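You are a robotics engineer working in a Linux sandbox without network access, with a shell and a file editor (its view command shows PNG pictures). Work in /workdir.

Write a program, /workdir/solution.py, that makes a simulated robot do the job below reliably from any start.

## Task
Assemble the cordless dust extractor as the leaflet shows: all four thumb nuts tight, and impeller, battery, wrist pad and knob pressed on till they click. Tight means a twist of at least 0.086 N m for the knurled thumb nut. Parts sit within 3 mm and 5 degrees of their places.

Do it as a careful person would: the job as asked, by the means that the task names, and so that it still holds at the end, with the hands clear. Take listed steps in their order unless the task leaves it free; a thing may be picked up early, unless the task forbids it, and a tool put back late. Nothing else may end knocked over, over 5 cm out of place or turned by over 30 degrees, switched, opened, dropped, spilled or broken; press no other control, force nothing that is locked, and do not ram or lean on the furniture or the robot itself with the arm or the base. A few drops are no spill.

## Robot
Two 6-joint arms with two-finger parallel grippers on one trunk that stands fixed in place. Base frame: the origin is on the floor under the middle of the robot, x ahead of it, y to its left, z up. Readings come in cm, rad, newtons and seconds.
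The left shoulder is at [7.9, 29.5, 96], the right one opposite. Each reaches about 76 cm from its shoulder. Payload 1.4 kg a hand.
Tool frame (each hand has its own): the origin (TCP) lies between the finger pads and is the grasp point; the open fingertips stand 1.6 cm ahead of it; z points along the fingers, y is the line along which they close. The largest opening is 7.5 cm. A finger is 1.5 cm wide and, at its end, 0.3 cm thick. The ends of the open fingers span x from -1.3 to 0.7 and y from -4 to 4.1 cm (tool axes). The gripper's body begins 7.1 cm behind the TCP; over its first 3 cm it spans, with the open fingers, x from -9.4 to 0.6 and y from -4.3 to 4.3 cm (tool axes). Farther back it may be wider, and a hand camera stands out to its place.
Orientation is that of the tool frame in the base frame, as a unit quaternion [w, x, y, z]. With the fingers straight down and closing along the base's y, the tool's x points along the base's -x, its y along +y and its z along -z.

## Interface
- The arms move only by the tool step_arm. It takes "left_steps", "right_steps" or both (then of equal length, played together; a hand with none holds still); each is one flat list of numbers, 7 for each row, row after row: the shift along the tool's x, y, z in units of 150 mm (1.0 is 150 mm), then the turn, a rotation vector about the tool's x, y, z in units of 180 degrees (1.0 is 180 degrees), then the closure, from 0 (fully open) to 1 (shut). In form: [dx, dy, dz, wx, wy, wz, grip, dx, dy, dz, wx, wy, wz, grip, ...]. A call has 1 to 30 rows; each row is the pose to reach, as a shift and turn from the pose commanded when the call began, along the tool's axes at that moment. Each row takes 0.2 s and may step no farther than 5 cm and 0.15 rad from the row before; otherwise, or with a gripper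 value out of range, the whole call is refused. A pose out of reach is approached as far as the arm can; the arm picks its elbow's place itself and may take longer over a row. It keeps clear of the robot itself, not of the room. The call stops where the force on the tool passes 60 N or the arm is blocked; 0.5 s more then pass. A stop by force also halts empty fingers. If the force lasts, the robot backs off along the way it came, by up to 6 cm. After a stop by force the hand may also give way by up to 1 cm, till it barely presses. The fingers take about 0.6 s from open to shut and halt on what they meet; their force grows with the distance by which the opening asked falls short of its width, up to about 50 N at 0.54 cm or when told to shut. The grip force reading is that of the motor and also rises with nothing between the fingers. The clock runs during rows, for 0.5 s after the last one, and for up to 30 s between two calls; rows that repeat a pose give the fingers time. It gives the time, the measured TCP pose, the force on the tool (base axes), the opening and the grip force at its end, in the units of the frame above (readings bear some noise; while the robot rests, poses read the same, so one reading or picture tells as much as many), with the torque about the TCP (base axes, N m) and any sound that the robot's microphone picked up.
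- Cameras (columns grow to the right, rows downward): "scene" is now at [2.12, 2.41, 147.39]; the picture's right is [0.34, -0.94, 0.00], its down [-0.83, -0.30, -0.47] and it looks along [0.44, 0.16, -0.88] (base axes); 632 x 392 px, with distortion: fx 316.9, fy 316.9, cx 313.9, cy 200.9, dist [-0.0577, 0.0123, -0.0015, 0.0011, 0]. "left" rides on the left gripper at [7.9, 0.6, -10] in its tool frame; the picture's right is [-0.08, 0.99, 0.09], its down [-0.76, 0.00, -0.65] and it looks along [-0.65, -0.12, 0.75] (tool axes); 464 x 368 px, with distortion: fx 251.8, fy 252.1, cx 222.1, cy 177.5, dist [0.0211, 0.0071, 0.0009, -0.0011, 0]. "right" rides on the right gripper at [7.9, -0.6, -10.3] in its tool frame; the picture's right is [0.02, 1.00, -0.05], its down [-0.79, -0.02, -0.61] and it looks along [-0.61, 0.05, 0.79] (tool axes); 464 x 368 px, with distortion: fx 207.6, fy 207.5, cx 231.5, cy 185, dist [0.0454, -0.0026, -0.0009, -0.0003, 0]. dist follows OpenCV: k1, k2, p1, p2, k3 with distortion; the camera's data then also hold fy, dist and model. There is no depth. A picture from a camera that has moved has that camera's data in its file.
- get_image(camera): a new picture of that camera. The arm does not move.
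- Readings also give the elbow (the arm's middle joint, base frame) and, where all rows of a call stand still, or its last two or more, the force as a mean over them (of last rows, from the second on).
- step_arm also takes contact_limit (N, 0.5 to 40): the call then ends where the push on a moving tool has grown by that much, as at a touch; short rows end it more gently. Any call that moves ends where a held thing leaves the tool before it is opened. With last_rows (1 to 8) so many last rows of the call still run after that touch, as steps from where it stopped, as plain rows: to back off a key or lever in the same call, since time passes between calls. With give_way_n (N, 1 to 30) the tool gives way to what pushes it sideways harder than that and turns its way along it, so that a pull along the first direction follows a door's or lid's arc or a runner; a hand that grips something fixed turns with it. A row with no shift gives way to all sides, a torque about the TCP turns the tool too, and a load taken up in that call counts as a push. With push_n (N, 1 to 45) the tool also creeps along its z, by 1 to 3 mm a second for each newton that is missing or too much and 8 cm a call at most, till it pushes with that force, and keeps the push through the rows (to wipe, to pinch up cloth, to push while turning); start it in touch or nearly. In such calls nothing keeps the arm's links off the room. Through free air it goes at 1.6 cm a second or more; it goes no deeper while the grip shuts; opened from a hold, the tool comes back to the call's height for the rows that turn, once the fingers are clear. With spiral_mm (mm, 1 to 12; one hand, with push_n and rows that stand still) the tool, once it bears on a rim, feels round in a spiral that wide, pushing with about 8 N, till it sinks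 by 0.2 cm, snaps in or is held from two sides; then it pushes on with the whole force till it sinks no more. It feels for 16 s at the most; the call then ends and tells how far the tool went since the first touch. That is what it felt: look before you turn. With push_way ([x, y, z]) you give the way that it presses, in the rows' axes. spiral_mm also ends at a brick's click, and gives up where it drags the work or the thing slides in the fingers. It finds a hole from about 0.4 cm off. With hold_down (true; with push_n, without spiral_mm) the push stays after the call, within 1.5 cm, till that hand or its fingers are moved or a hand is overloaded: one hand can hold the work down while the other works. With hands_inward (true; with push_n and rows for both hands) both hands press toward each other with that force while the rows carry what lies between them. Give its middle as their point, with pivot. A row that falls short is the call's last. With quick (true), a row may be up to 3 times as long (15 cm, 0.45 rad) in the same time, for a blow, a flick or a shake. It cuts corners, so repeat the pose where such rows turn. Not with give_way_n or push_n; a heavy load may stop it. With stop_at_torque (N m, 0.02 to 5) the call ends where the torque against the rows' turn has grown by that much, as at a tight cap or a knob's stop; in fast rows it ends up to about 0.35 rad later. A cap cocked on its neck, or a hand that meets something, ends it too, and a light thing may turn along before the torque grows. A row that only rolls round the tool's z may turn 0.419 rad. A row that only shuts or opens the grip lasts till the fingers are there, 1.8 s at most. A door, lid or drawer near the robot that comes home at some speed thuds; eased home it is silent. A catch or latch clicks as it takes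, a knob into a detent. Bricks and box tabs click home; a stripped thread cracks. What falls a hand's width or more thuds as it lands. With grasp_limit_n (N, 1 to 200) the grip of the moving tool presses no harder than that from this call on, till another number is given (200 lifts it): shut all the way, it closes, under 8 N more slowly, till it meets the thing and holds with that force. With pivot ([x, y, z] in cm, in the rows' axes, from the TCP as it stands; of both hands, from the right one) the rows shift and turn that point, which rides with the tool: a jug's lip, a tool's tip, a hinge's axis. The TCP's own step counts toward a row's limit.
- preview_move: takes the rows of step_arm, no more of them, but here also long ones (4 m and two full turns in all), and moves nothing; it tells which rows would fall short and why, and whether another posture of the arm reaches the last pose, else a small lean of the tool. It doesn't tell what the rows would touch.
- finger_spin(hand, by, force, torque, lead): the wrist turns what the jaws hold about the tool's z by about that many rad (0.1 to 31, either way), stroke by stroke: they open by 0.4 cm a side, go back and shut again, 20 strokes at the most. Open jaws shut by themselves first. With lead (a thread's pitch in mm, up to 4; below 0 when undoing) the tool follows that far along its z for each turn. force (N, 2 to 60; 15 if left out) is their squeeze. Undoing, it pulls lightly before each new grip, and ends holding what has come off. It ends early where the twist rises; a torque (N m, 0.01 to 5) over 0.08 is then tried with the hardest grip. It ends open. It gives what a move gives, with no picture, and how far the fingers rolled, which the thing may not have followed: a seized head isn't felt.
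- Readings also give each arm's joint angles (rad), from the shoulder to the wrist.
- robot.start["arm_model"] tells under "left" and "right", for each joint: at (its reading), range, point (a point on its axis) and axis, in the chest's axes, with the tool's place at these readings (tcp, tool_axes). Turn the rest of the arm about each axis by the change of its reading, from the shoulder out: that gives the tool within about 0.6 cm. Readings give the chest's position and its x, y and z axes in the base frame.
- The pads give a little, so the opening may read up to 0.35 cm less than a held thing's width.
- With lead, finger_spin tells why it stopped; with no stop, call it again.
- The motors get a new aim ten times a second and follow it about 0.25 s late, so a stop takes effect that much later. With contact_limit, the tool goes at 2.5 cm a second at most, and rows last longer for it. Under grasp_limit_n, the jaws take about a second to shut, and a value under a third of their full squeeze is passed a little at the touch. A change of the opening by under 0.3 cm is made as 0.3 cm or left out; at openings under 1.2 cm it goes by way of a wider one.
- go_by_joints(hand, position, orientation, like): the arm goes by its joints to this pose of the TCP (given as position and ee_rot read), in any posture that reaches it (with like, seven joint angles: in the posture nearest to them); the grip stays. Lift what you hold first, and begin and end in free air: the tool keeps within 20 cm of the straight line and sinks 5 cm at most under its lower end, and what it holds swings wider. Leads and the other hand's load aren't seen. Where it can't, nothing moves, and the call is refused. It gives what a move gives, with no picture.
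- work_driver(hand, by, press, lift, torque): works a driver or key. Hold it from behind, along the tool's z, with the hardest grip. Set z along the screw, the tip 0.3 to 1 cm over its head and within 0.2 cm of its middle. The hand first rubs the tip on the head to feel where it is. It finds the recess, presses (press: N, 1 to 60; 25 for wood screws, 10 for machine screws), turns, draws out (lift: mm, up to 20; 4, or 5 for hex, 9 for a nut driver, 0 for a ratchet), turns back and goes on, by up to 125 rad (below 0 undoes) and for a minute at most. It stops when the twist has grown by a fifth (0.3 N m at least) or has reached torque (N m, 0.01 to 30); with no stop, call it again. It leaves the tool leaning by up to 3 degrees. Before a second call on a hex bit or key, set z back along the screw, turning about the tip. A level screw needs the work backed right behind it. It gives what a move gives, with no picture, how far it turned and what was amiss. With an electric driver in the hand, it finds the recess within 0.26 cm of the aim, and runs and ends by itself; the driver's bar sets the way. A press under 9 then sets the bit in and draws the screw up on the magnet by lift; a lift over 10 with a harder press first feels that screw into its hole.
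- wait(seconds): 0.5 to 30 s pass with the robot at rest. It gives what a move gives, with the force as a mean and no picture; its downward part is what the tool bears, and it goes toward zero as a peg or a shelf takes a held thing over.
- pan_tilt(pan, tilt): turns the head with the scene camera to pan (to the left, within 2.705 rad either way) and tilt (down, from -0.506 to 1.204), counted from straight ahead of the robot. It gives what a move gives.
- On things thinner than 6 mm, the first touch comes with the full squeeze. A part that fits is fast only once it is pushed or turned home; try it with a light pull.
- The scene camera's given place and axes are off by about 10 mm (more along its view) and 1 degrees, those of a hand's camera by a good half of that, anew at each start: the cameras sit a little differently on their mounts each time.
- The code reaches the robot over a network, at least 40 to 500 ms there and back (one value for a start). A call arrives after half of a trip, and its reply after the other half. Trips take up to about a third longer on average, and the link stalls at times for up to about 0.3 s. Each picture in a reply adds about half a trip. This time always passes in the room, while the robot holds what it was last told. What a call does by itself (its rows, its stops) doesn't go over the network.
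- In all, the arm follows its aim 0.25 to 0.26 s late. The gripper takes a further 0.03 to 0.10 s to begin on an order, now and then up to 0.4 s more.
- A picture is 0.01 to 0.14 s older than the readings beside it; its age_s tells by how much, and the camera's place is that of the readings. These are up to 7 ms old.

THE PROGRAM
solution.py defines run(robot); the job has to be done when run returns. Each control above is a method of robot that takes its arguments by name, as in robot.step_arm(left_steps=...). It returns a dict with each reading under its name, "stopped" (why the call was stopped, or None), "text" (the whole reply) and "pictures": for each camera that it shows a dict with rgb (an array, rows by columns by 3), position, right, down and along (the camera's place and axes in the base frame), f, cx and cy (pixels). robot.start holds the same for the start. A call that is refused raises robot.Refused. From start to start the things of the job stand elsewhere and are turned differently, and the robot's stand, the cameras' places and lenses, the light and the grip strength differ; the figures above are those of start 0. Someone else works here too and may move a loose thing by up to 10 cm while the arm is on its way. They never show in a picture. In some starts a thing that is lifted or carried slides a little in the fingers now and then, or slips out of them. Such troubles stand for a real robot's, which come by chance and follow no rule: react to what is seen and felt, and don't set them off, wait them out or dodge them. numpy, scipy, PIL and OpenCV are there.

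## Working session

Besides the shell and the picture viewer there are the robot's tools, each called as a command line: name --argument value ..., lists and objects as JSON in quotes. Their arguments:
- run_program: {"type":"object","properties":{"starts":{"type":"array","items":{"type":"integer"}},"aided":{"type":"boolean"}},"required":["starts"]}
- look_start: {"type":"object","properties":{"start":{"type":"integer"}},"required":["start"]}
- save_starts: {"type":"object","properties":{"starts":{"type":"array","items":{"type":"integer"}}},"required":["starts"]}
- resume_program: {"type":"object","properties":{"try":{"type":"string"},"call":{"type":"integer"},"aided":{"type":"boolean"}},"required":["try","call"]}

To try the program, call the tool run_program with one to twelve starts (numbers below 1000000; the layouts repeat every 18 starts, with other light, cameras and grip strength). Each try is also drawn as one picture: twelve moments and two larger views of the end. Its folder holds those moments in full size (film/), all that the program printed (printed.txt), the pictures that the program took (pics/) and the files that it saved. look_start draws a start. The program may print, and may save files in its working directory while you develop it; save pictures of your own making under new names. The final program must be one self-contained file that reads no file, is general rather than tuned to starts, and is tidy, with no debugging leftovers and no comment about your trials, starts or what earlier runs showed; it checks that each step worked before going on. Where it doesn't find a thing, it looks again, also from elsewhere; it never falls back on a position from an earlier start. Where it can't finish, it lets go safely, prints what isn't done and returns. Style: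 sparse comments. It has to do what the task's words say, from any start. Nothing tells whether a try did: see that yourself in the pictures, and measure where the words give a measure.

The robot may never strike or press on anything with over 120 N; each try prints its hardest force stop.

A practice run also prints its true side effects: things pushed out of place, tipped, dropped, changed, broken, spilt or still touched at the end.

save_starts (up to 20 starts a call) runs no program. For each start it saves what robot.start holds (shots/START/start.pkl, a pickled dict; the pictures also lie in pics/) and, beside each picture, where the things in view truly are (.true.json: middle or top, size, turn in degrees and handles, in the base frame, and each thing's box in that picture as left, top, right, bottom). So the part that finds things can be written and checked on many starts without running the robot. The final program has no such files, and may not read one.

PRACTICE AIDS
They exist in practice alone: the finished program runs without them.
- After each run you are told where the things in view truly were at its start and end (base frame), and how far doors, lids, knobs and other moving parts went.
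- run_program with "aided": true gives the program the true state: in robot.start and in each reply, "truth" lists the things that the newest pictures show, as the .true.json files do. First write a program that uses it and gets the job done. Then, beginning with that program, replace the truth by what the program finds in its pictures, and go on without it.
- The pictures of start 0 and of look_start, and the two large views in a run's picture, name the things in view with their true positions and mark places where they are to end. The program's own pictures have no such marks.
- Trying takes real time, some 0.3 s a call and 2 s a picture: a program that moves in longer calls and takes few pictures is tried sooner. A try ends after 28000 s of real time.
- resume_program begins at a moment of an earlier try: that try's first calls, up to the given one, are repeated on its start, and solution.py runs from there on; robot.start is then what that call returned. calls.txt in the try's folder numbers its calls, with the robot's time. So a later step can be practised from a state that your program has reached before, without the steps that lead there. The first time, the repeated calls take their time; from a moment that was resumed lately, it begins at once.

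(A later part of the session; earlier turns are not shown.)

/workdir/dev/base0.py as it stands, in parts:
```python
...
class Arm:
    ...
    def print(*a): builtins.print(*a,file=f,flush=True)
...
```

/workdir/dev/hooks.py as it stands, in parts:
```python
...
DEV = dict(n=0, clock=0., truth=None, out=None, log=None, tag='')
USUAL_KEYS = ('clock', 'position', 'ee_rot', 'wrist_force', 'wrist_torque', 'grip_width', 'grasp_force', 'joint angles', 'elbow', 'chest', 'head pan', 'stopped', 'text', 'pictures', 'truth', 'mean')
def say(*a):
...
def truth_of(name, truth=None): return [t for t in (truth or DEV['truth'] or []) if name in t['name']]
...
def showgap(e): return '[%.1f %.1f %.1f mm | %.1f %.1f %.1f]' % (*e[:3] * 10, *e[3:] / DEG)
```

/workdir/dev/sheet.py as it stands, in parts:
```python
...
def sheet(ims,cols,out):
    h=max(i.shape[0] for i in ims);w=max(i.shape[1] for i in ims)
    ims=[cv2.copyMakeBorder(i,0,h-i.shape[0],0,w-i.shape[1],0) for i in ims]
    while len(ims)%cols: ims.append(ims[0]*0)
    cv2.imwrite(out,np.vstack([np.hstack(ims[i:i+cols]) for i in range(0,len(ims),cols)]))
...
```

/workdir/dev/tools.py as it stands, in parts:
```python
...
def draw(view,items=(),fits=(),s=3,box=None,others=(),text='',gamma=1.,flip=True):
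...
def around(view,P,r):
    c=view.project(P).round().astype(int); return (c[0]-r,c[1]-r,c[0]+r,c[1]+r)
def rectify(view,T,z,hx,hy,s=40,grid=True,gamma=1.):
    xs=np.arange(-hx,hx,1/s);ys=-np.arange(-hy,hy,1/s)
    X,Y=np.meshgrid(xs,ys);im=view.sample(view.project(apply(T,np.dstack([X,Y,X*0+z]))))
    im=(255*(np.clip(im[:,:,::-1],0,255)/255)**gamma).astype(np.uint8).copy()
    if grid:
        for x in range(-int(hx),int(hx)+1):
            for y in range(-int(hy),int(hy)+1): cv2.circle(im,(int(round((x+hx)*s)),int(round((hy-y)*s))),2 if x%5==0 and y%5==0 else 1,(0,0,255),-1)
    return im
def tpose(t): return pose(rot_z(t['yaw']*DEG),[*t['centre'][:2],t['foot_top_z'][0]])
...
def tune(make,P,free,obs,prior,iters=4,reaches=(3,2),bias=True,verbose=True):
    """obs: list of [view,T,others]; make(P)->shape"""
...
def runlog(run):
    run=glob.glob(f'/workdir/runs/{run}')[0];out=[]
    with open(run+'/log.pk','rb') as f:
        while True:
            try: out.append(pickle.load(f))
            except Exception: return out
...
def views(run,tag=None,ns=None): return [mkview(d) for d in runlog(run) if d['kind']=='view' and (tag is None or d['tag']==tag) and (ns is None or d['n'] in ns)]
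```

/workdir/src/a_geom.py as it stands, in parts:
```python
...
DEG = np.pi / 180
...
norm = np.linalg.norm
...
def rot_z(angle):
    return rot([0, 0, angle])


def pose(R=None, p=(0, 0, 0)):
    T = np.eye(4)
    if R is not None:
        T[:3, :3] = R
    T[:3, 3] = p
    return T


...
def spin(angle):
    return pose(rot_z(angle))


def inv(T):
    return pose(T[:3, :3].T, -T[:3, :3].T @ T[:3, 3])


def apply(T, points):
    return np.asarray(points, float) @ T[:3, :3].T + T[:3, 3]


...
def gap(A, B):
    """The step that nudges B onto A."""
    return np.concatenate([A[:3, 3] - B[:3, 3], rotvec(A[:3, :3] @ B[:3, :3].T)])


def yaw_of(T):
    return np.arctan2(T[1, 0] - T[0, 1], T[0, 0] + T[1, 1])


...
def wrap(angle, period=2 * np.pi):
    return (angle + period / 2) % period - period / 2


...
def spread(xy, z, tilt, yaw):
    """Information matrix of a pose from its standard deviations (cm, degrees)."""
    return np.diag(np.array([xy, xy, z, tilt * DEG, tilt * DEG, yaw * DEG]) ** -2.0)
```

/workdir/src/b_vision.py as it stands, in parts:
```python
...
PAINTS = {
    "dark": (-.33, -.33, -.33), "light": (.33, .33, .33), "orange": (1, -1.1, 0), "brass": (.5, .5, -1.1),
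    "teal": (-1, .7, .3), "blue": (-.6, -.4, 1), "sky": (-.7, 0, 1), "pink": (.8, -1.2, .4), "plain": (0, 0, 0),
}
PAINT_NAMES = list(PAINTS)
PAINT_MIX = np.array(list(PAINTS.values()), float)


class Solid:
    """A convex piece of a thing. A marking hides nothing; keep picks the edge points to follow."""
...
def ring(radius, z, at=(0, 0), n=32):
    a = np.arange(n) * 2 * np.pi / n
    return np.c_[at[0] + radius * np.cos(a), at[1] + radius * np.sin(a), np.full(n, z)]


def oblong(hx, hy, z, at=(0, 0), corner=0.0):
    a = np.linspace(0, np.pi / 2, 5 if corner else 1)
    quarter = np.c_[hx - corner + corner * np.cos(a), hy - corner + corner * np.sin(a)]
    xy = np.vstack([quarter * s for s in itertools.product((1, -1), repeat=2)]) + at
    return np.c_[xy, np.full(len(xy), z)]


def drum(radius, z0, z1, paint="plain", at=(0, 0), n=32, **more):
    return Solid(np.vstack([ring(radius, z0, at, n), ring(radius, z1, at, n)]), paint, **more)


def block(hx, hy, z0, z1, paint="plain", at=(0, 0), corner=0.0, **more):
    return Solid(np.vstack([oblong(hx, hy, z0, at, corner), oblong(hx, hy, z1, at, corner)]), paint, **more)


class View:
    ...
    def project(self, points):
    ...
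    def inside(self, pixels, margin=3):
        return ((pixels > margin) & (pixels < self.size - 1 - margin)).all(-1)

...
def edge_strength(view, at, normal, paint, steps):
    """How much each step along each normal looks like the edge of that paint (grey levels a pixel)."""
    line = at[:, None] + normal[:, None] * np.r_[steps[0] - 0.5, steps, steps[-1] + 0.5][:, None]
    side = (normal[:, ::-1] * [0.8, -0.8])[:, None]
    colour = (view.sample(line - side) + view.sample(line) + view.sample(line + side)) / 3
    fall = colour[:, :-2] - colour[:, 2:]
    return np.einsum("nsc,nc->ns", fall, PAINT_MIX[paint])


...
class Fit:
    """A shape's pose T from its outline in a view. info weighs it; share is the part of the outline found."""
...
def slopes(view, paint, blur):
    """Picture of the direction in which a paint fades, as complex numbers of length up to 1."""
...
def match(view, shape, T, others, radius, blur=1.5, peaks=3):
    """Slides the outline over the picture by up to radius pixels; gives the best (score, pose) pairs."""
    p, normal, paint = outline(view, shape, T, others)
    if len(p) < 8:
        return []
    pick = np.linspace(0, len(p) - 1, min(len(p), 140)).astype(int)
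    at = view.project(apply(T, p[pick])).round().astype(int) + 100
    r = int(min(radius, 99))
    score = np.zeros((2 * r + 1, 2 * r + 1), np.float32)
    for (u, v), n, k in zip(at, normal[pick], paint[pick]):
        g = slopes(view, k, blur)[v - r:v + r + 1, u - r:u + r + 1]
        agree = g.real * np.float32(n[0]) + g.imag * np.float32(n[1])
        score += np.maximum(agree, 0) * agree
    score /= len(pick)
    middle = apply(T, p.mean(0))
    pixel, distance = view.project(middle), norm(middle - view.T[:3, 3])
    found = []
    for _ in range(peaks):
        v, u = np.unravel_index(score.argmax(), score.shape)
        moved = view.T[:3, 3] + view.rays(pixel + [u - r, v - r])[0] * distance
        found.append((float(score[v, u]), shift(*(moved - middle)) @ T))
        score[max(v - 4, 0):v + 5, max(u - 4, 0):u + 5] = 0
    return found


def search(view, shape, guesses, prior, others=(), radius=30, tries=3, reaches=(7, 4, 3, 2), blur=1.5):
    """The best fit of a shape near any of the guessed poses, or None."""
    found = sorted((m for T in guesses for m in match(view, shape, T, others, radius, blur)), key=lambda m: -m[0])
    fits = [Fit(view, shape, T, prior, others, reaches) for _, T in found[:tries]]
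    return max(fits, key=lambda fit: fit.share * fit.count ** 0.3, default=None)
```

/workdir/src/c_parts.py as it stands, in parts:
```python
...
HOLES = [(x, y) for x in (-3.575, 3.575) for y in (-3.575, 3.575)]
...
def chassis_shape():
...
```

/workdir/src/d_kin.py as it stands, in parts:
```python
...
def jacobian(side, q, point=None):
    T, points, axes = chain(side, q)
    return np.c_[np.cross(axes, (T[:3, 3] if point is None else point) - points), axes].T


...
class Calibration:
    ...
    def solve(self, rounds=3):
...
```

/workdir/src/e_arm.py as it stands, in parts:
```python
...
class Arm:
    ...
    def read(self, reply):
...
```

```bash
cd /workdir && sed -i "s/'truth', 'mean')/'truth', 'mean', 'allow a turn')/" dev/hooks.py; for s in 11 9; do grep -v "allow a turn.*\]}$" runs/010_start$s/out.txt | grep -v ^left_ | tail -24 | head -17| cut -c1-250; done; python3 - <<'E'
exec(open('/workdir/dev/tools.py').read())
L=runlog('010_start11')
c=np.array([d['creep'] for d in L if d['kind']=='view']);print(c.std(0)*[10,10,10,1e3,1e3,1e3],abs(c).max(0)*[10,10,10,1e3,1e3,1e3])
print([d for d in L if d['kind']=='reply'][-10]['r']['text'])
for run in ('010_start11','010_start9'):
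  V=views(run,'push');C=tpose(truth_of('chassis',V[0].truth)[0])
  for v in V:
    f=search(v,chassis_shape(),[C],spread(1,1,3,3),[v.fingers]);print(f.share,showgap(gap(f.T,C)),apply(inv(f.T)@v.tool,[.3,0,1.5]))
E
```

```text
 165.1 line right [-0.63 -6.36  9.28 -5.01 -0.48  1.96] [-0.4 -0.5 0.7 mm | 0.1 -0.1 -0.1]
 167.2 line right [ 0.02 -6.79 -6.43 10.12 -0.54 -5.57] [0.6 0.3 4.7 mm | 0.1 -0.2 0.3]
 168.5 0 [0. 0. 0. 0. 0. 0.] [  6.03  31.29  18.41 -26.59   0.54 -14.58] [ 0.21  3.03  2.11  0.49 -0.01 -0.04] [2.3, 1.4, 5.9] [0.6 0.3 0.7 mm | 0.1 -0.2 0.3]
 169.9 3 [ 0.    1.35  0.69 -0.04  0.    0.  ] [  5.7   46.84  27.56 -31.77   1.   -13.44] [-0.03  3.24  1.49 -0.3  -0.01 -0.03] [-0.6, -0.3, 7.5] [0.3 0.3 0.1 mm | 0.0 -0.1 0.4]
 171.2 6 [ 0.    2.7   1.37 -0.09  0.01  0.  ] [  5.45  63.54  35.63 -36.48   1.35 -13.44] [-0.34  4.39  2.32 -0.08  0.14 -0.09] [-0.1, 1.0, 9.7] [0.2 0.4 0.0 mm | 0.0 -0.1 0.4]
 172.4 10 [ 0.    4.5   2.29 -0.15  0.01  0.  ] [  5.09  86.25  45.44 -41.96  -0.17 -13.43] [-0.1   6.14  3.   -0.35  0.02 -0.05] [-0.5, 0.0, 13.9] [-0.2 0.2 -0.4 mm | -0.0 -0.0 0.4]
 173.6 15 [ 0.    6.75  3.44 -0.22  0.01  0.  ] [  3.9  113.54  59.39 -49.2    0.2  -11.38] [ 0.2   8.71  4.31 -0.43 -0.07 -0.02] [-0.1, -0.5, 19.6] [-0.7 0.5 -0.8 mm | -0.1 0.0 0.6]
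 174.9 20 [ 0.    9.    4.58 -0.29  0.02  0.  ] [  3.44 144.11  62.16 -53.26   0.79 -11.4 ] [ 0.4  11.34  5.77 -0.39 -0.2   0.01] [0.6, -0.5, 25.3] [-3.1 -1.2 -3.3 mm | -0.4 0.4 0.6]
 176.3 25 [ 0.   11.25  5.73 -0.36  0.02  0.01] [  3.73 172.57  67.59 -53.51   0.84 -11.33] [-0.41 13.45  7.19 -0.05  0.07 -0.07] [0.7, 1.8, 29.4] [-3.9 -1.8 -5.3 mm | -0.4 0.5 0.6]
 177.6 30 [ 0.   13.51  6.87 -0.44  0.03  0.01] [  2.27 193.34  81.47 -61.11   0.02 -10.95] [-0.35 14.52  7.17 -0.69  0.07 -0.07] [-1.0, 0.3, 32.7] [-4.9 -2.2 -7.9 mm | -0.7 0.7 0.7]
 178.8 35 [ 0.   15.76  8.02 -0.51  0.03  0.01] [  2.1  222.08  92.58 -67.85   0.63 -10.89] [ 0.34 16.96  8.45 -0.72 -0.21 -0.01] [0.1, -0.7, 38.1] [-5.7 -2.8 -8.6 mm | -0.8 0.8 0.7]
 180.0 40 [ 0.   18.01  9.17 -0.58  0.04  0.01] [  2.01 251.22 104.73 -73.82   1.12 -10.81] [ 0.01 19.66 10.3  -0.27 -0.08 -0.04] [1.3, 1.2, 43.3] [-6.1 -3.0 -9.2 mm | -0.8 0.9 0.7]
 181.7 20 [ 0.    9.    4.58 -0.29  0.02  0.  ] [  4.62 145.64  64.64 -49.51   0.89 -11.21] [ 0.15 12.08  5.72 -0.83 -0.1  -0.06] [-1.4, -1.3, 27.5] [-1.7 0.5 -2.2 mm | -0.1 -0.0 0.7]
 183.5 0 [0. 0. 0. 0. 0. 0.] [  5.78  33.65  12.63 -20.43   0.44 -11.71] [-0.12  3.93  2.16  0.08  0.01 -0.09] [0.2, 0.7, 8.4] [-0.4 1.5 -0.7 mm | 0.1 -0.3 0.7]
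 184.6 clock: 184.6
 185.4 clock: 185.4
 187.2 [ -9.1  -35.78 -14.08  10.53 -17.94 -15.96]
 192.5 line right [ 0.2  -5.77  6.25 -5.04  0.81 -0.97] [0.2 0.1 1.1 mm | 0.1 -0.2 0.1]
 194.9 line right [ -0.17 -10.46  -0.56   7.04   0.75   2.19] [0.2 0.2 4.9 mm | 0.1 -0.2 -0.1]
 196.2 0 [0. 0. 0. 0. 0. 0.] [ -0.98  36.42  11.46 -20.92 -17.14  13.89] [ 0.95  2.63  0.63 -0.8  -0.33  0.17] [-1.0, -3.7, 7.0] [0.2 0.2 0.9 mm | 0.1 -0.2 -0.1]
 197.9 3 [ 0.    1.37  0.72 -0.   -0.01  0.  ] [ -1.13  53.08  20.21 -21.04 -18.18  14.03] [-0.08  3.41  1.92  0.09 -0.02  0.02] [0.5, 0.6, 7.4] [0.2 0.1 0.7 mm | 0.1 -0.2 -0.1]
 199.4 6 [ 0.    2.73  1.43 -0.   -0.02  0.  ] [  0.56  68.64  29.42 -21.51 -17.29  14.35] [ 0.28  4.56  2.5   0.08 -0.15  0.08] [0.9, -0.1, 9.9] [-0.2 0.1 -0.0 mm | 0.1 -0.0 -0.1]
 200.7 10 [ 0.    4.56  2.39 -0.01 -0.04  0.01] [  0.49  90.26  40.06 -20.4  -18.72  14.58] [ 0.12  6.51  3.43 -0.04 -0.11  0.05] [0.5, 0.0, 14.4] [-0.4 -0.0 -0.8 mm | 0.1 0.0 -0.1]
 202.1 15 [ 0.    6.83  3.58 -0.01 -0.05  0.01] [ -1.28 118.    54.51 -20.95 -20.86  15.08] [ 0.38  9.66  5.56  0.43 -0.16  0.07] [2.5, 1.0, 20.6] [-0.7 -0.2 -1.3 mm | 0.1 0.1 -0.1]
 203.4 20 [ 0.    9.11  4.78 -0.01 -0.07  0.01] [ -2.03 143.62  69.65 -21.99 -22.32  15.18] [ 0.52 11.01  4.91 -0.92 -0.23  0.09] [-1.9, -3.2, 25.6] [-1.0 -0.6 -2.6 mm | -0.1 0.2 -0.1]
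 205.2 25 [ 0.   11.39  5.97 -0.02 -0.09  0.02] [ -1.61 161.57  79.55 -22.51 -24.06  15.45] [ 0.37 12.33  5.54 -0.96 -0.21  0.13] [-2.0, -3.0, 28.6] [-3.6 -2.8 -8.4 mm | -0.6 0.9 -0.1]
 206.6 30 [ 0.   13.67  7.17 -0.02 -0.11  0.02] [ -1.08 187.74  92.81 -22.43 -24.48  15.9 ] [ 0.16 14.61  6.94 -0.79 -0.15  0.07] [-1.4, -1.8, 33.4] [-4.5 -3.3 -9.9 mm | -0.7 1.1 -0.1]
 208.0 35 [ 0.   15.95  8.36 -0.02 -0.13  0.02] [ -1.59 214.9  107.15 -22.27 -26.01  16.06] [ 0.35 16.88  8.6  -0.31 -0.22  0.09] [0.5, -0.7, 37.6] [-4.8 -3.5 -10.6 mm | -0.8 1.2 -0.1]
 209.4 40 [ 0.   18.22  9.56 -0.03 -0.14  0.02] [ -2.64 241.71 122.25 -22.66 -27.73  16.51] [ 0.43 17.85  8.62 -0.83 -0.17  0.04] [-0.9, -2.0, 40.6] [-5.1 -3.7 -11.3 mm | -0.8 1.3 -0.1]
 211.3 20 [ 0.    9.11  4.78 -0.01 -0.07  0.01] [  0.18 141.53  73.2  -24.52 -20.56  15.1 ] [ 0.05 10.79  4.81 -0.92 -0.1   0.13] [-2.4, -2.5, 25.1] [-1.4 -0.4 -3.7 mm | -0.1 0.4 -0.1]
 213.2 0 [0. 0. 0. 0. 0. 0.] [  0.59  34.25  15.53 -24.76 -15.25  14.01] [-0.17  4.05  1.61 -0.54  0.    0.08] [-1.8, -1.3, 9.7] [-0.3 0.6 -0.2 mm | 0.2 0.1 -0.1]
 214.6 clock: 214.6
 215.6 clock: 215.6
 217.4 [ -7.75 -33.85 -21.25  18.41 -18.43 -12.75]
[0.32 0.29 0.24 1.32 1.4  2.91] [1.06 0.64 0.5  3.91 5.43 5.48]
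clock: 180.0
left_position: [25.77, 47.9, 98.33]
left_ee_rot: [-0.016, -0.243, 0.97, 0.009]
left_wrist_force: [-2.6, -3.8, -2.1]
left_mean force: [-3.29, -3.39, -2.57]
left_wrist_torque: [0.05, -0.07, 0.05]
left_grip_width: 7.45
left_grasp_force: 0.1
left_joint angles: [-0.686, 0.161, 0.0, 1.642, 1.36, 1.6, -0.194]
left_elbow: [10.81, 33.99, 122.09]
right_position: [42.4, -1.18, 78.58]
right_ee_rot: [0.052, -0.355, 0.933, 0.008]
right_wrist_force: [1.3, 1.2, 43.3]
right_mean force: [1.27, 0.86, 42.72]
right_wrist_torque: [0.16, -0.01, -0.07]
right_grip_width: 0.0
right_grasp_force: 35.9
right_joint angles: [0.681, 0.998, 0.0, 1.108, 0.93, 1.588, -0.047]
right_elbow: [24.8, -14.82, 110.31]
right joints allow a turn about the tool's z of: [2.094, -1.92]
chest position: [-0.08, 0.01, 96.02]
chest axes: [[1.0, 0.0, 0.0007], [0.0, 1.0, 0.0], [-0.0007, 0.0, 1.0]]
head pan, tilt: [0.079, 1.082]
0.9901960784313726 [-0.4 0.0 0.1 mm | -0.3 0.2 0.1] [0.08 2.56 2.74]
0.9818652849740933 [-0.9 0.0 -0.2 mm | -0.3 0.3 0.1] [0.02 2.71 1.78]
0.9870466321243523 [-4.9 -1.8 -3.8 mm | -0.8 1.0 0.2] [0.02 2.71 1.77]
0.9922279792746114 [-8.2 -3.9 -9.3 mm | -1.3 1.6 0.3] [0.01 2.71 1.77]
0.9896373056994818 [-3.3 -0.1 -2.9 mm | -0.6 0.6 0.3] [0.02 2.71 1.77]
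0.9792746113989638 [-1.8 1.1 -1.6 mm | -0.5 0.3 0.2] [0.02 2.71 1.78]
0.9317507418397626 [-1.0 -1.1 -0.3 mm | -0.3 0.4 -0.0] [-0.09  2.67  2.83]
0.9214501510574018 [-0.4 -0.8 -0.4 mm | -0.2 0.3 0.0] [-0.07  2.63  1.81]
0.9123867069486404 [-1.9 -1.7 -3.6 mm | -0.5 0.8 0.1] [-0.07  2.63  1.81]
0.9123867069486404 [-6.6 -5.2 -11.8 mm | -1.2 1.8 0.1] [-0.07  2.63  1.8 ]
0.918429003021148 [-2.4 -1.5 -4.6 mm | -0.5 0.9 0.1] [-0.07  2.63  1.8 ]
0.9123867069486404 [-1.1 -0.4 -1.3 mm | -0.2 0.5 0.2] [-0.07  2.63  1.81]
```

```bash
cd /workdir && python3 - <<'E'
exec(open('/workdir/dev/tools.py').read())
L=runlog('010_start11');n=0
for i,d in enumerate(L):
    if d['kind']=='view' and d['hand']=='left' and n<14:
        r=L[i-1];n+=1
        J=jacobian(1,r['motor'],np.array(d['pic']['position']));print(np.linalg.solve(J,d['creep'])*1e3,(r['q']-r['motor'])*1e3)
print({k:v for k,v in d['pic'].items() if k!='rgb'} if 'pic' in d else [{k:v for k,v in d['pic'].items() if k!='rgb'} for d in L if 'pic' in d][0])
E
```

```text
[-0.62 -0.49 -1.13  0.5  -0.46 -0.27] [-2.6 -1.   0.3  0.8  1.8 -2. ]
[-0.86 -0.45 -0.85 -1.23 -2.2  -3.81] [ 2.6  1.  -0.3  0.8  1.8  2. ]
[-1.71  0.38 -1.55 -1.49 -3.89 -3.76] [ 2.6  1.  -0.3  0.8  1.8  2. ]
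[-0.58 -1.92  1.42 -1.49  0.55  2.49] [-2.6  1.  -0.3  0.8 -1.8 -2. ]
[ 1.04 -0.53  0.57  1.27  4.58  3.37] [-2.6  1.  -0.3 -0.8 -1.8 -2. ]
[-0.01 -0.48  1.53 -0.31 -0.03 -2.6 ] [ 2.6 -1.   0.3 -0.8  1.8  2. ]
[-1.17  0.56 -0.66  0.93  0.47 -2.71] [ 2.6 -1.  -0.3 -0.8  1.8  2. ]
[-1.52 -0.62 -1.37 -0.13 -2.18 -3.38] [-2.6  1.  -0.3  0.8  1.8  2. ]
[-2.01 -0.75 -0.05 -1.5  -0.81  0.18] [ 2.6  1.  -0.3  0.8  1.8 -2. ]
[-0.16 -1.47  0.32  2.83  2.01  1.86] [ 2.6 -1.   0.3 -0.8 -1.8 -2. ]
[-0.57  2.11 -5.99  3.99 -2.2  -3.04] [-2.6 -1.   0.3 -0.8  1.8  2. ]
[-0.57 -1.86  1.68 -2.57 -0.47  2.65] [ 2.6  1.  -0.3  0.8  1.8 -2. ]
[-0.12 -1.22  0.4   1.73  0.87  2.5 ] [ 2.6 -1.   0.3 -0.8 -1.8 -2. ]
[-0.68  0.71 -2.37  1.18 -1.56 -4.54] [ 2.6  1.  -0.3  0.8 -1.8  2. ]
{'position': array([ 31.76,  10.37, 100.43]), 'right': array([ 0.78,  0.62, -0.04]), 'down': array([ 0.5 , -0.59,  0.64]), 'along': array([ 0.37, -0.52, -0.77]), 'f': 219.3, 'cx': 229.2, 'cy': 193.1, 'fy': 219.5, 'dist': array([ 0.05, -0.02, -0.  ,  0.  ,  0.  ]), 'model': 'radial', 'age_s': 0.052}
```

```bash
cd /workdir && cat > /tmp/t1.py <<'E'
exec(open('/workdir/dev/tools.py').read())
ims=[]
V=views('010_start11')+views('010_start9')
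from collections import Counter
print(Counter(v.tag for v in V))
for name,rad,ks in (('rubber damper',1.5,(0,2)),('knurled thumb nut',1.6,(0,2)),('speed knob',1.9,(0,2)),('fan impeller',5,(0,2)),('extractor hood',10,(0,1)),('pleated filter',8,(0,1)),('top grille',8.5,(0,1)),('wrist pad',6,(1,2))):
    W=[v for v in V if v.tag==name]
    for k in ks:
        v=W[min(k,len(W)-1)];t=min(truth_of(name,v.truth),key=lambda t:norm(v.project(t['centre'])-v.middle+[0,35]))
        c=np.array(t['centre']);rr=int(v.focal[0]*rad/norm(c-v.T[:3,3]))
        ims.append(draw(v,s=190/rr,box=around(v,c,rr),gamma=.75,text=str(v.n)))
sheet(ims,4,'v/a.png')
E
python3 /tmp/t1.py
```

```text
Counter({'cal': 24, 'rubber damper': 12, 'push': 12, 'knurled thumb nut': 8, 'wrist pad': 8, 'fan frame': 6, 'extractor hood': 6, 'fan impeller': 6, 'pleated filter': 6, 'top grille': 6, 'battery pack': 4, 'speed knob': 4})
```

View /workdir/v/a.png

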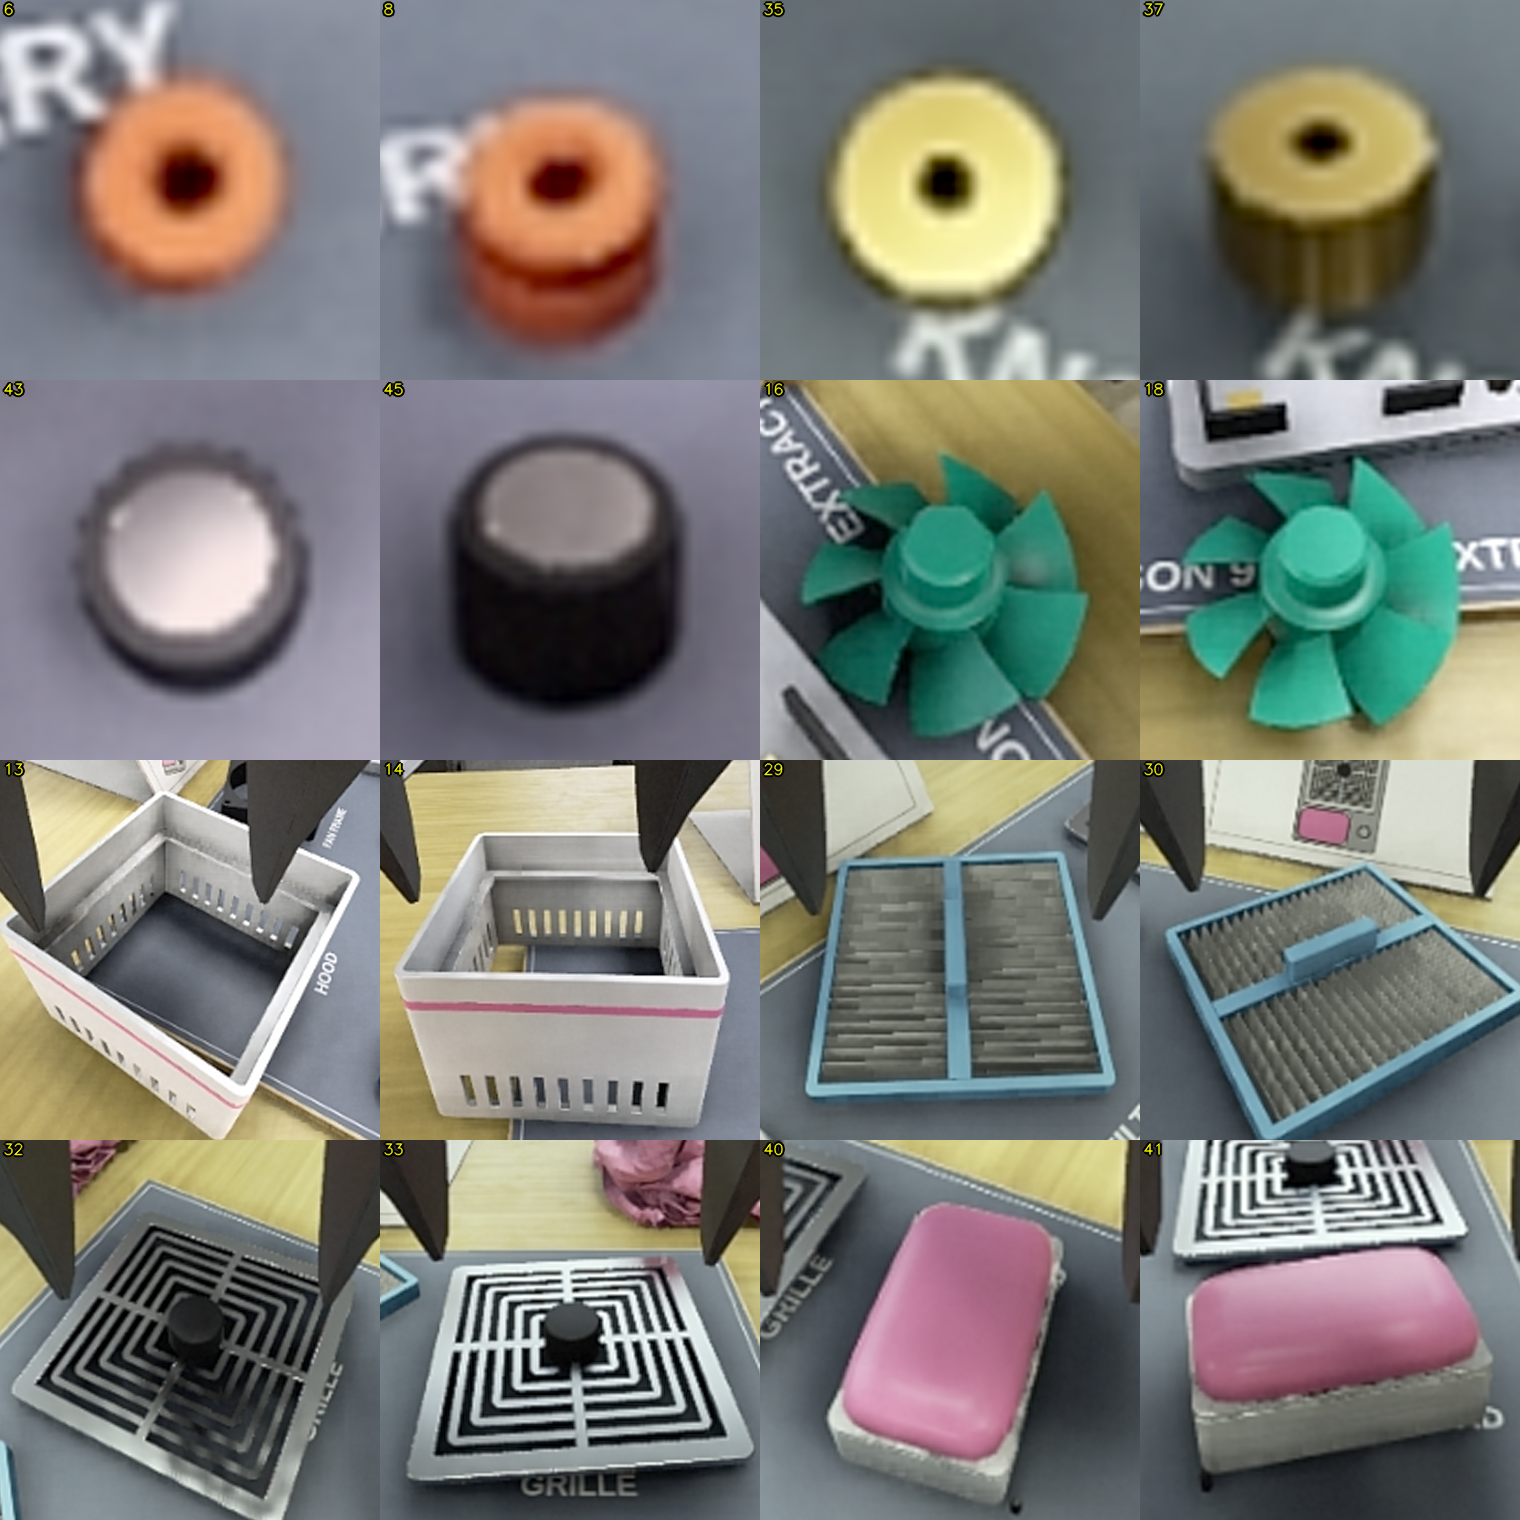

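```bash
cd /workdir && cat > /tmp/t1.py <<'E'
exec(open('/workdir/dev/tools.py').read())
ims=[]
V=views('010_start11')+views('010_start9')
for name,z,k in (('fan impeller',1.0,0),('fan frame',2.5,0),('pleated filter',1.1,0),('top grille',.8,1),('battery pack',1.9,0),('wrist pad',2.2,0)):
    W=[v for v in V if v.tag==name]
    v=W[k];t=truth_of(name,v.truth)[0]
    ims.append(rectify(v,tpose(t),z,6.5,6.5,36,gamma=.7))
sheet(ims,3,'v/a.png')
E
python3 /tmp/t1.py
```

```text
(no output)
```

View /workdir/v/a.png

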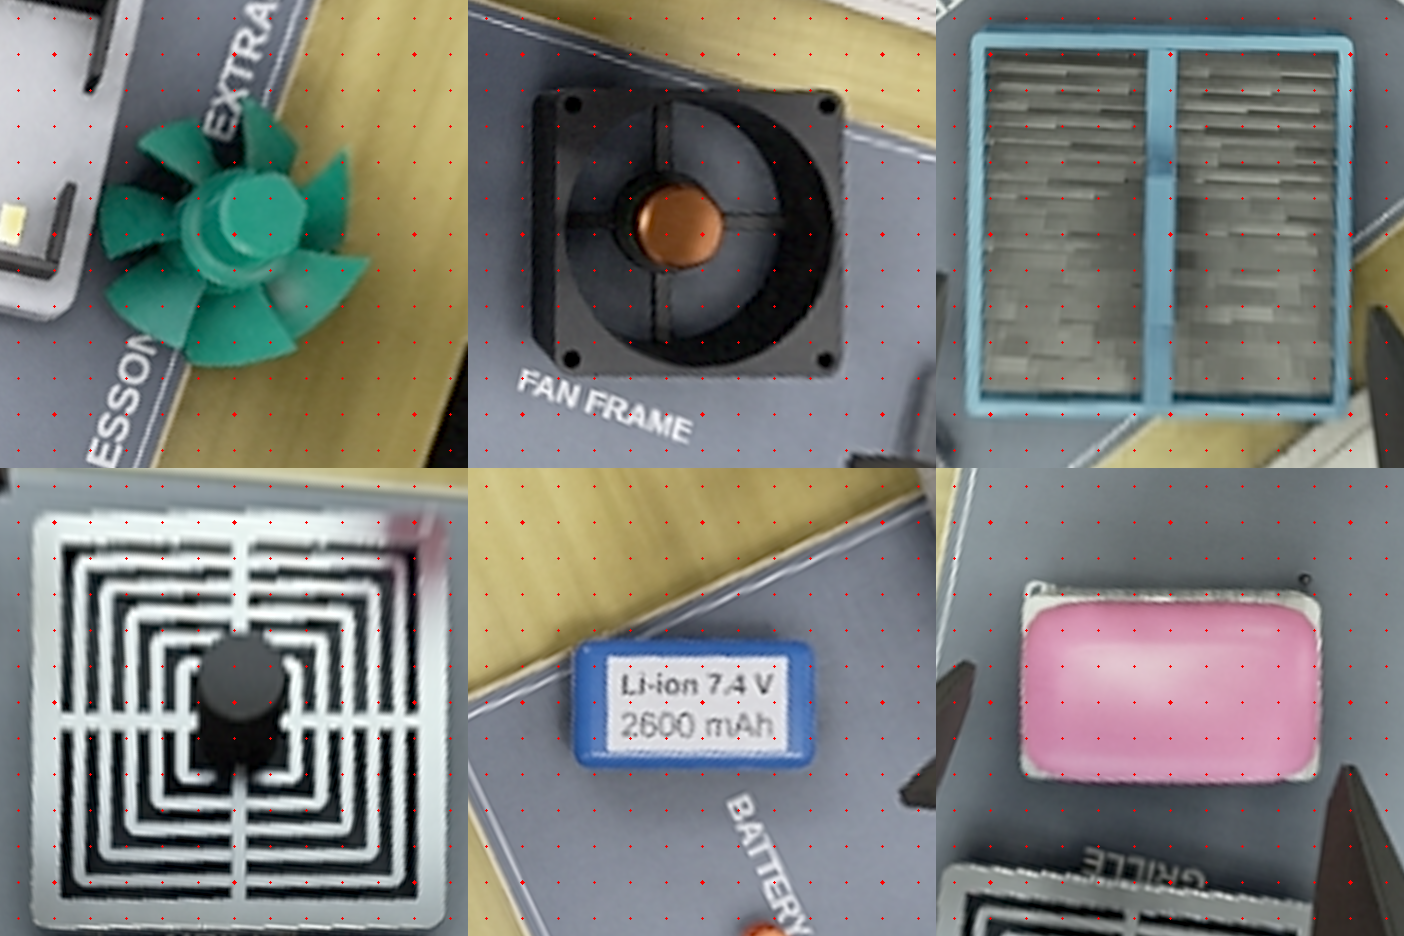

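```bash
cd /workdir && python3 - <<'E'
import re
p='/workdir/src/b_vision.py';s=open(p).read()
s=s.replace('''"pink": (.8, -1.2, .4), "plain": (0, 0, 0),
}''','''"pink": (.8, -1.2, .4), "paper": (.2, -.3, -.6),
    "mirror": (0, 0, 0), "plain": (0, 0, 0),
}''')
s=s.replace('''    return np.einsum("nsc,nc->ns", fall, PAINT_MIX[paint])''','''    strength = np.einsum("nsc,nc->ns", fall, PAINT_MIX[paint])
    strength[paint == MIRROR] = norm(fall[paint == MIRROR], axis=2) / 2
    return strength''')
s=s.replace('''PAINT_MIX = np.array(list(PAINTS.values()), float)
''','''PAINT_MIX = np.array(list(PAINTS.values()), float)
MIRROR = PAINT_NAMES.index("mirror")
''')
s=s.replace('''        g = slopes(view, k, blur)[v - r:v + r + 1, u - r:u + r + 1]
        agree = g.real * np.float32(n[0]) + g.imag * np.float32(n[1])
        score += np.maximum(agree, 0) * agree''','''        g = slopes(view, 0 if k == MIRROR else k, blur)[v - r:v + r + 1, u - r:u + r + 1]
        agree = g.real * np.float32(n[0]) + g.imag * np.float32(n[1])
        score += agree * (agree if k == MIRROR else np.maximum(agree, 0))''')
s=s.replace('''def drum(radius''','''def turned(profile, paint, n=32, **more):
    return Solid(np.vstack([ring(radius, z, n=n) for radius, z in profile]), paint, **more)


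def rounded(profile, paint, **more):
    return Solid(np.vstack([oblong(hx, hy, z, corner=corner) for hx, hy, corner, z in profile]), paint, **more)


def spot(radius, z, paint, at=(0, 0), n=16, **more):
    return drum(radius, z - 0.01, z, paint, at, n, marking=True, **more)


def patch(hx, hy, z, paint, at=(0, 0), corner=0.0, **more):
    return block(hx, hy, z - 0.01, z, paint, at, corner, marking=True, **more)


def drum(radius''')
open(p,'w').write(s)
E
cat > dev/shapes.py <<'E'
class D(dict): __getattr__=dict.__getitem__
def walls(half,t,z0,z1):
    return [block(*h,z0,z1,at=np.multiply(a,half-t/2),step=1) for h,a in (((t/2,half-.2),(1,0)),((t/2,half-.2),(-1,0)),((half-.2,t/2),(0,1)),((half-.2,t/2),(0,-1)))]
def damper(P):
    P=D(P);return [turned([(P.r-P.c,0),(P.r,P.c),(P.r,P.h-P.c),(P.r-P.c,P.h)],'orange'),spot(P.b,P.h,'dark')]
def nut(P):
    P=D(P);return [turned([(P.r-P.c0,0),(P.r,P.c0),(P.r,P.h-P.c),(P.r-P.c,P.h)],'brass'),spot(P.b,P.h,'dark')]
def knob(P):
    P=D(P);return [turned([(P.r,0),(P.r1,P.h-P.c),(P.r1-P.c,P.h)],'dark'),spot(P.b,P.h,'light',n=32)]
def impeller(P):
    P=D(P);S=[turned([(P.r,0),(P.r,P.h-.2),(P.r-.25,P.h)],'teal'),drum(P.rb,P.h,3.15,'teal',n=16)]
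    for k in range(7):
        pts=[(P.r,P.a0,P.z0),(P.r,P.a1,P.z1)]+[(P.R,P.b0+(P.b1-P.b0)*t,P.y0+(P.y1-P.y0)*t) for t in np.linspace(0,1,4)]
        S.append(Solid([(r*np.cos(a/2+k*2*np.pi/7),r*np.sin(a/2+k*2*np.pi/7),z+d) for r,a,z in pts for d in (-.04,.04)],'teal',step=.25))
    return S
def frame(P):
    P=D(P);S=[block(P.w,P.w,0,2.5,'dark',corner=P.c,marking=True,step=.25),spot(P.R,2.5,'mirror',n=64,step=.4),spot(P.R,.01,'light',n=64,step=.4),
      turned([(P.r,P.z0),(P.r,P.h-P.ch),(P.r-P.ch,P.h)],'orange'),drum(P.r0,0,P.h0,'dark')]
    S+=[spot(P.b,2.5,'dark',at) for at in HOLES]
    for k in range(16):
        a=(k+np.array([0,1]))*np.pi/8;u=np.c_[np.cos(a),np.sin(a)];xy=np.vstack([u*(P.R+.07),u*np.minimum(3.95/abs(u).max(1),5.4)[:,None]])
        S.append(Solid([(*p,z) for p in xy for z in (0,2.48)],step=3))
    return S
def battery(P):
    P=D(P);a=np.linspace(0,np.pi/2,3);e=P.c*(1-np.sin(a));z=P.c*(1-np.cos(a))
    return [rounded([(P.x-i,P.y-i,P.k-i,h) for i,j in zip(e,z) for h in (j,P.h-j)],'blue'),patch(P.lx,P.ly,P.h,'light')]
def pad(P):
    P=D(P);return [block(P.x,P.y,0,P.h,'light',corner=P.c),rounded([(P.x0,P.y0,P.k,P.h),(P.x0,P.y0,P.k,P.z0),(P.x1,P.y1,P.k,3.0),(P.x2,P.y2,P.k,3.3),(2.6,1.3,1.,P.z3)],'pink')]
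def hood(P):
    P=D(P);S=[block(P.w,P.w,0,P.h,'light',corner=P.c,marking=True,step=.3),patch(P.i,P.i,P.h,'dark',corner=.2,step=.3)]+walls(5.78,.24,0,P.h-.02)
    for h,a in (((.005,5.2),(1,0)),((.005,5.2),(-1,0)),((5.2,.005),(0,1)),((5.2,.005),(0,-1))): S.append(block(*h,P.s0,P.s1,'pink',np.multiply(a,P.w),marking=True,step=.5))
    return S
def filt(P):
    P=D(P);return [block(P.w,P.w,0,P.h,'sky',corner=P.c,step=.3),block(P.tx,P.ty,P.h,P.th,'sky',marking=True),block(.2,1.9,P.h,2.1,step=1)]+[patch((P.i-P.b)/2,P.i,P.h,'paper',(s*(P.i+P.b)/2,0),step=.35) for s in (1,-1)]
def grille(P):
    P=D(P);S=[block(P.w,P.w,P.h-.01,P.h,'mirror',corner=P.c,step=.3),turned([(P.r,P.h),(P.r,P.t-.1),(P.r-.1,P.t)],'dark'),patch(P.i,P.i,P.h,'dark',step=.4)]
    for r in (P.r1,P.r2): S+=[patch(r+P.d,r+P.d,P.h,'light',corner=.3,step=.8),patch(r-P.d,r-P.d,P.h,'dark',step=.8)]
    return S
M={'rubber damper':(damper,dict(r=.7,c=.1,h=1.,b=.22),''),'knurled thumb nut':(nut,dict(r=.87,c=.08,c0=.08,h=1.3,b=.2),'c'),'speed knob':(knob,dict(r=1.1,r1=1.08,c=.15,h=1.5,b=.78),''),
'fan impeller':(impeller,dict(r=1.45,h=2.,rb=1.05,R=3.6,a0=-.6,a1=.6,z0=.2,z1=1.6,b0=-.6,b1=.6,y0=.2,y1=1.6),''),
'fan frame':(frame,dict(w=4.,c=.4,R=3.8,r=1.15,z0=.5,h=1.6,ch=.15,r0=1.4,h0=.3,b=.24),'w'),'battery pack':(battery,dict(x=3.42,y=1.83,c=.3,k=.5,h=1.88,lx=2.5,ly=1.3),''),
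'wrist pad':(pad,dict(x=4.15,y=2.55,h=2.2,c=.4,x0=4.05,y0=2.45,k=1.2,z0=2.6,x1=3.9,y1=2.3,x2=3.5,y2=2.,z3=3.5),''),'extractor hood':(hood,dict(w=5.8,h=8.4,c=.5,i=5.5,s0=6.9,s1=7.3),'w h'),
'pleated filter':(filt,dict(w=5.4,h=1.1,c=.3,tx=.3,ty=2.,th=2.2,i=4.95,b=.4),'w'),'top grille':(grille,dict(w=5.8,h=.8,c=.5,r=1.1,t=2.1,i=5.,r1=4.5,r2=3.,d=.15),'w')}
E
cat > /tmp/t1.py <<'E'
exec(open('/workdir/dev/tools.py').read());exec(open('/workdir/dev/shapes.py').read())
V=views('010_start11')+views('010_start9');ims=[]
for name in M:
    if len(sys.argv)>1 and not any(a in name for a in sys.argv[1:]): continue
    make,P,fixed=M[name];S=make(P);obs=[];rad=max(norm(s.corners[:,:2],axis=1).max() for s in S)
    for v in V:
        if v.tag in('push',) or v.tag=='cal' and v.n%19<2: continue
        for t in truth_of(name,v.truth):
            T=tpose(t)
            if t['tilt']<2 and norm(T[:3,3]-v.T[:3,3])<27 and v.inside(v.project(T[:3,3]),30):
                oth=[v.fingers]
                g=[T@spin(a*2*np.pi/7/8) for a in range(8)] if 'imp' in name else [T]
                f=search(v,S,g,spread(.15,.05,.2,1 if 'imp' not in name else 10)*10,oth,4,reaches=(4,3,2))
                if f and f.share>.4 and f.count>20: obs.append([v,f.T,oth,pose(rot_z(yaw_of(f.T)),T[:3,3])]); print('%.2f'%f.share,('%.0f'%(wrap(yaw_of(f.T)-yaw_of(T),2*np.pi/7)/DEG) if 'imp' in name else ''),end=' ')
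    print(name,len(obs));obs=sorted(obs,key=lambda o:o[0].tag!=name)[:14]
    P=tune(make,P,[k for k in P if k not in fixed.split()],obs,spread(.15,.05,.2,2)*10,iters=5,verbose=False,bias=rad>2)
    print({k:round(float(x),2) for k,x in P.items()});S=make(P)
    F=[Fit(o[0],S,o[1],spread(.5,.3,1,2),o[2],(3,2)) for o in obs];print(np.array([f.share for f in F]),np.array([gap(f.T,o[3])[2] for f,o in zip(F,obs)]))
    for k in (0,3):
        v=obs[k][0];c=apply(F[k].T,[0,0,.6]);rr=int(v.focal[0]*(rad*1.1+.6)/norm(c-v.T[:3,3]));ims.append(draw(v,fits=[F[k]],s=150/rr,box=around(v,c,rr),gamma=.75))
sheet(ims,5,'v/a.png')
E
python3 /tmp/t1.py
```

```text
0.95  0.98  1.00  1.00  1.00  1.00  1.00  1.00  1.00  0.96  0.96  0.89  0.96  1.00  0.82  1.00  0.95  0.98  1.00  1.00  1.00  1.00  1.00  1.00  0.96  0.96  0.96  1.00  1.00  0.91  1.00  1.00  0.97  rubber damper 33
{'r': 0.64, 'c': -0.09, 'h': 0.74, 'b': 0.23}
[1.   1.   1.   1.   1.   1.   1.   1.   0.98 1.   0.93 1.   1.   1.  ] [-0.05 -0.16 -0.19 -0.3  -0.21 -0.11 -0.08 -0.24 -0.17  0.19 -0.    0.05  0.01 -0.03]
0.77  0.77  0.75  0.70  0.77  0.75  0.75  0.75  0.95  0.78  1.00  0.82  0.80  0.77  0.76  0.77  0.85  0.73  0.80  0.55  0.73  0.77  0.85  0.68  0.76  0.70  0.79  0.73  0.70  0.75  0.72  0.77  0.45  0.45  0.72  0.68  0.77  knurled thumb nut 37
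{'r': 0.86, 'c': 0.08, 'c0': 0.24, 'h': 1.19, 'b': 0.21}
[1.   1.   1.   0.98 1.   1.   1.   1.   1.   0.91 1.   0.93 1.   0.98] [ 0.09  0.05  0.39 -0.   -0.08  0.04  0.1  -0.    0.   -0.04 -0.07 -0.08 -0.05 -0.16]
1.00  1.00  1.00  1.00  1.00  1.00  1.00  1.00  0.99  1.00  1.00  speed knob 11
{'r': 1.08, 'r1': 1.07, 'c': 0.12, 'h': 1.44, 'b': 0.76}
[1. 1. 1. 1. 1. 1. 1. 1. 1. 1. 1.] [ 0.09  0.05 -0.01  0.03 -0.03 -0.08  0.04 -0.04 -0.01 -0.07  0.03]
0.53 20 0.53 17 0.65 19 0.60 20 0.66 19 0.52 20 0.57 20 0.61 21 0.69 20 0.60 21 0.64 20 fan impeller 11
{'r': 1.59, 'h': 1.92, 'rb': 0.98, 'R': 3.59, 'a0': -0.54, 'a1': 0.38, 'z0': 0.6, 'z1': 1.63, 'b0': -0.6, 'b1': 0.63, 'y0': 0.18, 'y1': 1.58}
[0.79 0.77 0.74 0.77 0.73 0.75 0.74 0.75 0.68 0.73 0.72] [ 0.03 -0.04  0.02 -0.02  0.02  0.   -0.14  0.05 -0.03  0.02 -0.  ]
0.81  0.85  0.85  0.85  0.80  0.87  0.83  fan frame 7
{'w': 4.0, 'c': 0.48, 'R': 3.76, 'r': 1.18, 'z0': 0.75, 'h': 1.65, 'ch': 0.09, 'r0': 1.57, 'h0': 0.26, 'b': 0.24}
[0.86 0.92 0.92 0.92 0.89 0.95 0.91] [-0.   -0.11 -0.05  0.04 -0.01  0.01  0.06]
0.84  0.98  0.89  0.70  0.80  0.99  0.96  0.88  0.98  1.00  0.88  0.98  battery pack 12
{'x': 3.4, 'y': 1.81, 'c': 0.42, 'k': 0.49, 'h': 1.92, 'lx': 2.5, 'ly': 1.31}
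[0.97 0.98 1.   1.   0.87 1.   0.99 0.99 0.96 1.   0.98 1.  ] [-0.1  -0.09 -0.2  -0.1  -0.04 -0.13 -0.15 -0.14 -0.07  0.07 -0.1   0.15]
0.52  0.79  0.86  0.74  0.89  0.95  0.90  0.88  0.88  0.93  0.76  0.85  0.95  0.94  0.88  0.83  0.86  wrist pad 17
{'x': 4.15, 'y': 2.54, 'h': 2.27, 'c': 0.41, 'x0': 4.01, 'y0': 2.39, 'k': 1.21, 'z0': 2.85, 'x1': 3.92, 'y1': 2.29, 'x2': 3.66, 'y2': 2.02, 'z3': 3.5}
[0.96 0.99 0.97 0.97 0.98 0.99 0.92 0.94 0.99 0.96 0.95 0.88 0.91 0.97] [-0.12 -0.11 -0.1  -0.07 -0.01 -0.   -0.04 -0.02 -0.17 -0.06 -0.09 -0.15 -0.2  -0.01]
0.88  0.93  0.90  0.81  0.90  0.81  0.88  extractor hood 7
{'w': 5.8, 'h': 8.4, 'c': 0.51, 'i': 5.5, 's0': 6.76, 's1': 7.23}
[0.99 0.99 0.98 0.97 0.96 0.92 0.93] [-0.21 -0.32 -0.27 -0.05 -0.09 -0.13 -0.11]
0.78  0.74  0.79  0.72  0.74  0.74  0.67  0.61  0.69  pleated filter 9
{'w': 5.4, 'h': 0.89, 'c': 0.35, 'tx': 0.41, 'ty': 1.97, 'th': 2.03, 'i': 4.99, 'b': 0.41}
[0.98 0.88 0.82 0.96 0.89 0.84 0.82 0.8  0.87] [-0.09 -0.14 -0.02 -0.01  0.03 -0.09 -0.07 -0.17 -0.04]
0.83  0.86  0.90  0.91  0.89  0.90  0.89  0.80  top grille 8
{'w': 5.8, 'h': 0.73, 'c': 0.5, 'r': 1.16, 't': 1.98, 'i': 5.0, 'r1': 4.47, 'r2': 3.02, 'd': 0.16}
[0.89 0.92 0.9  0.89 0.91 0.9  0.89 0.9 ] [-0.06 -0.07  0.01  0.11  0.09  0.11 -0.12  0.06]
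```

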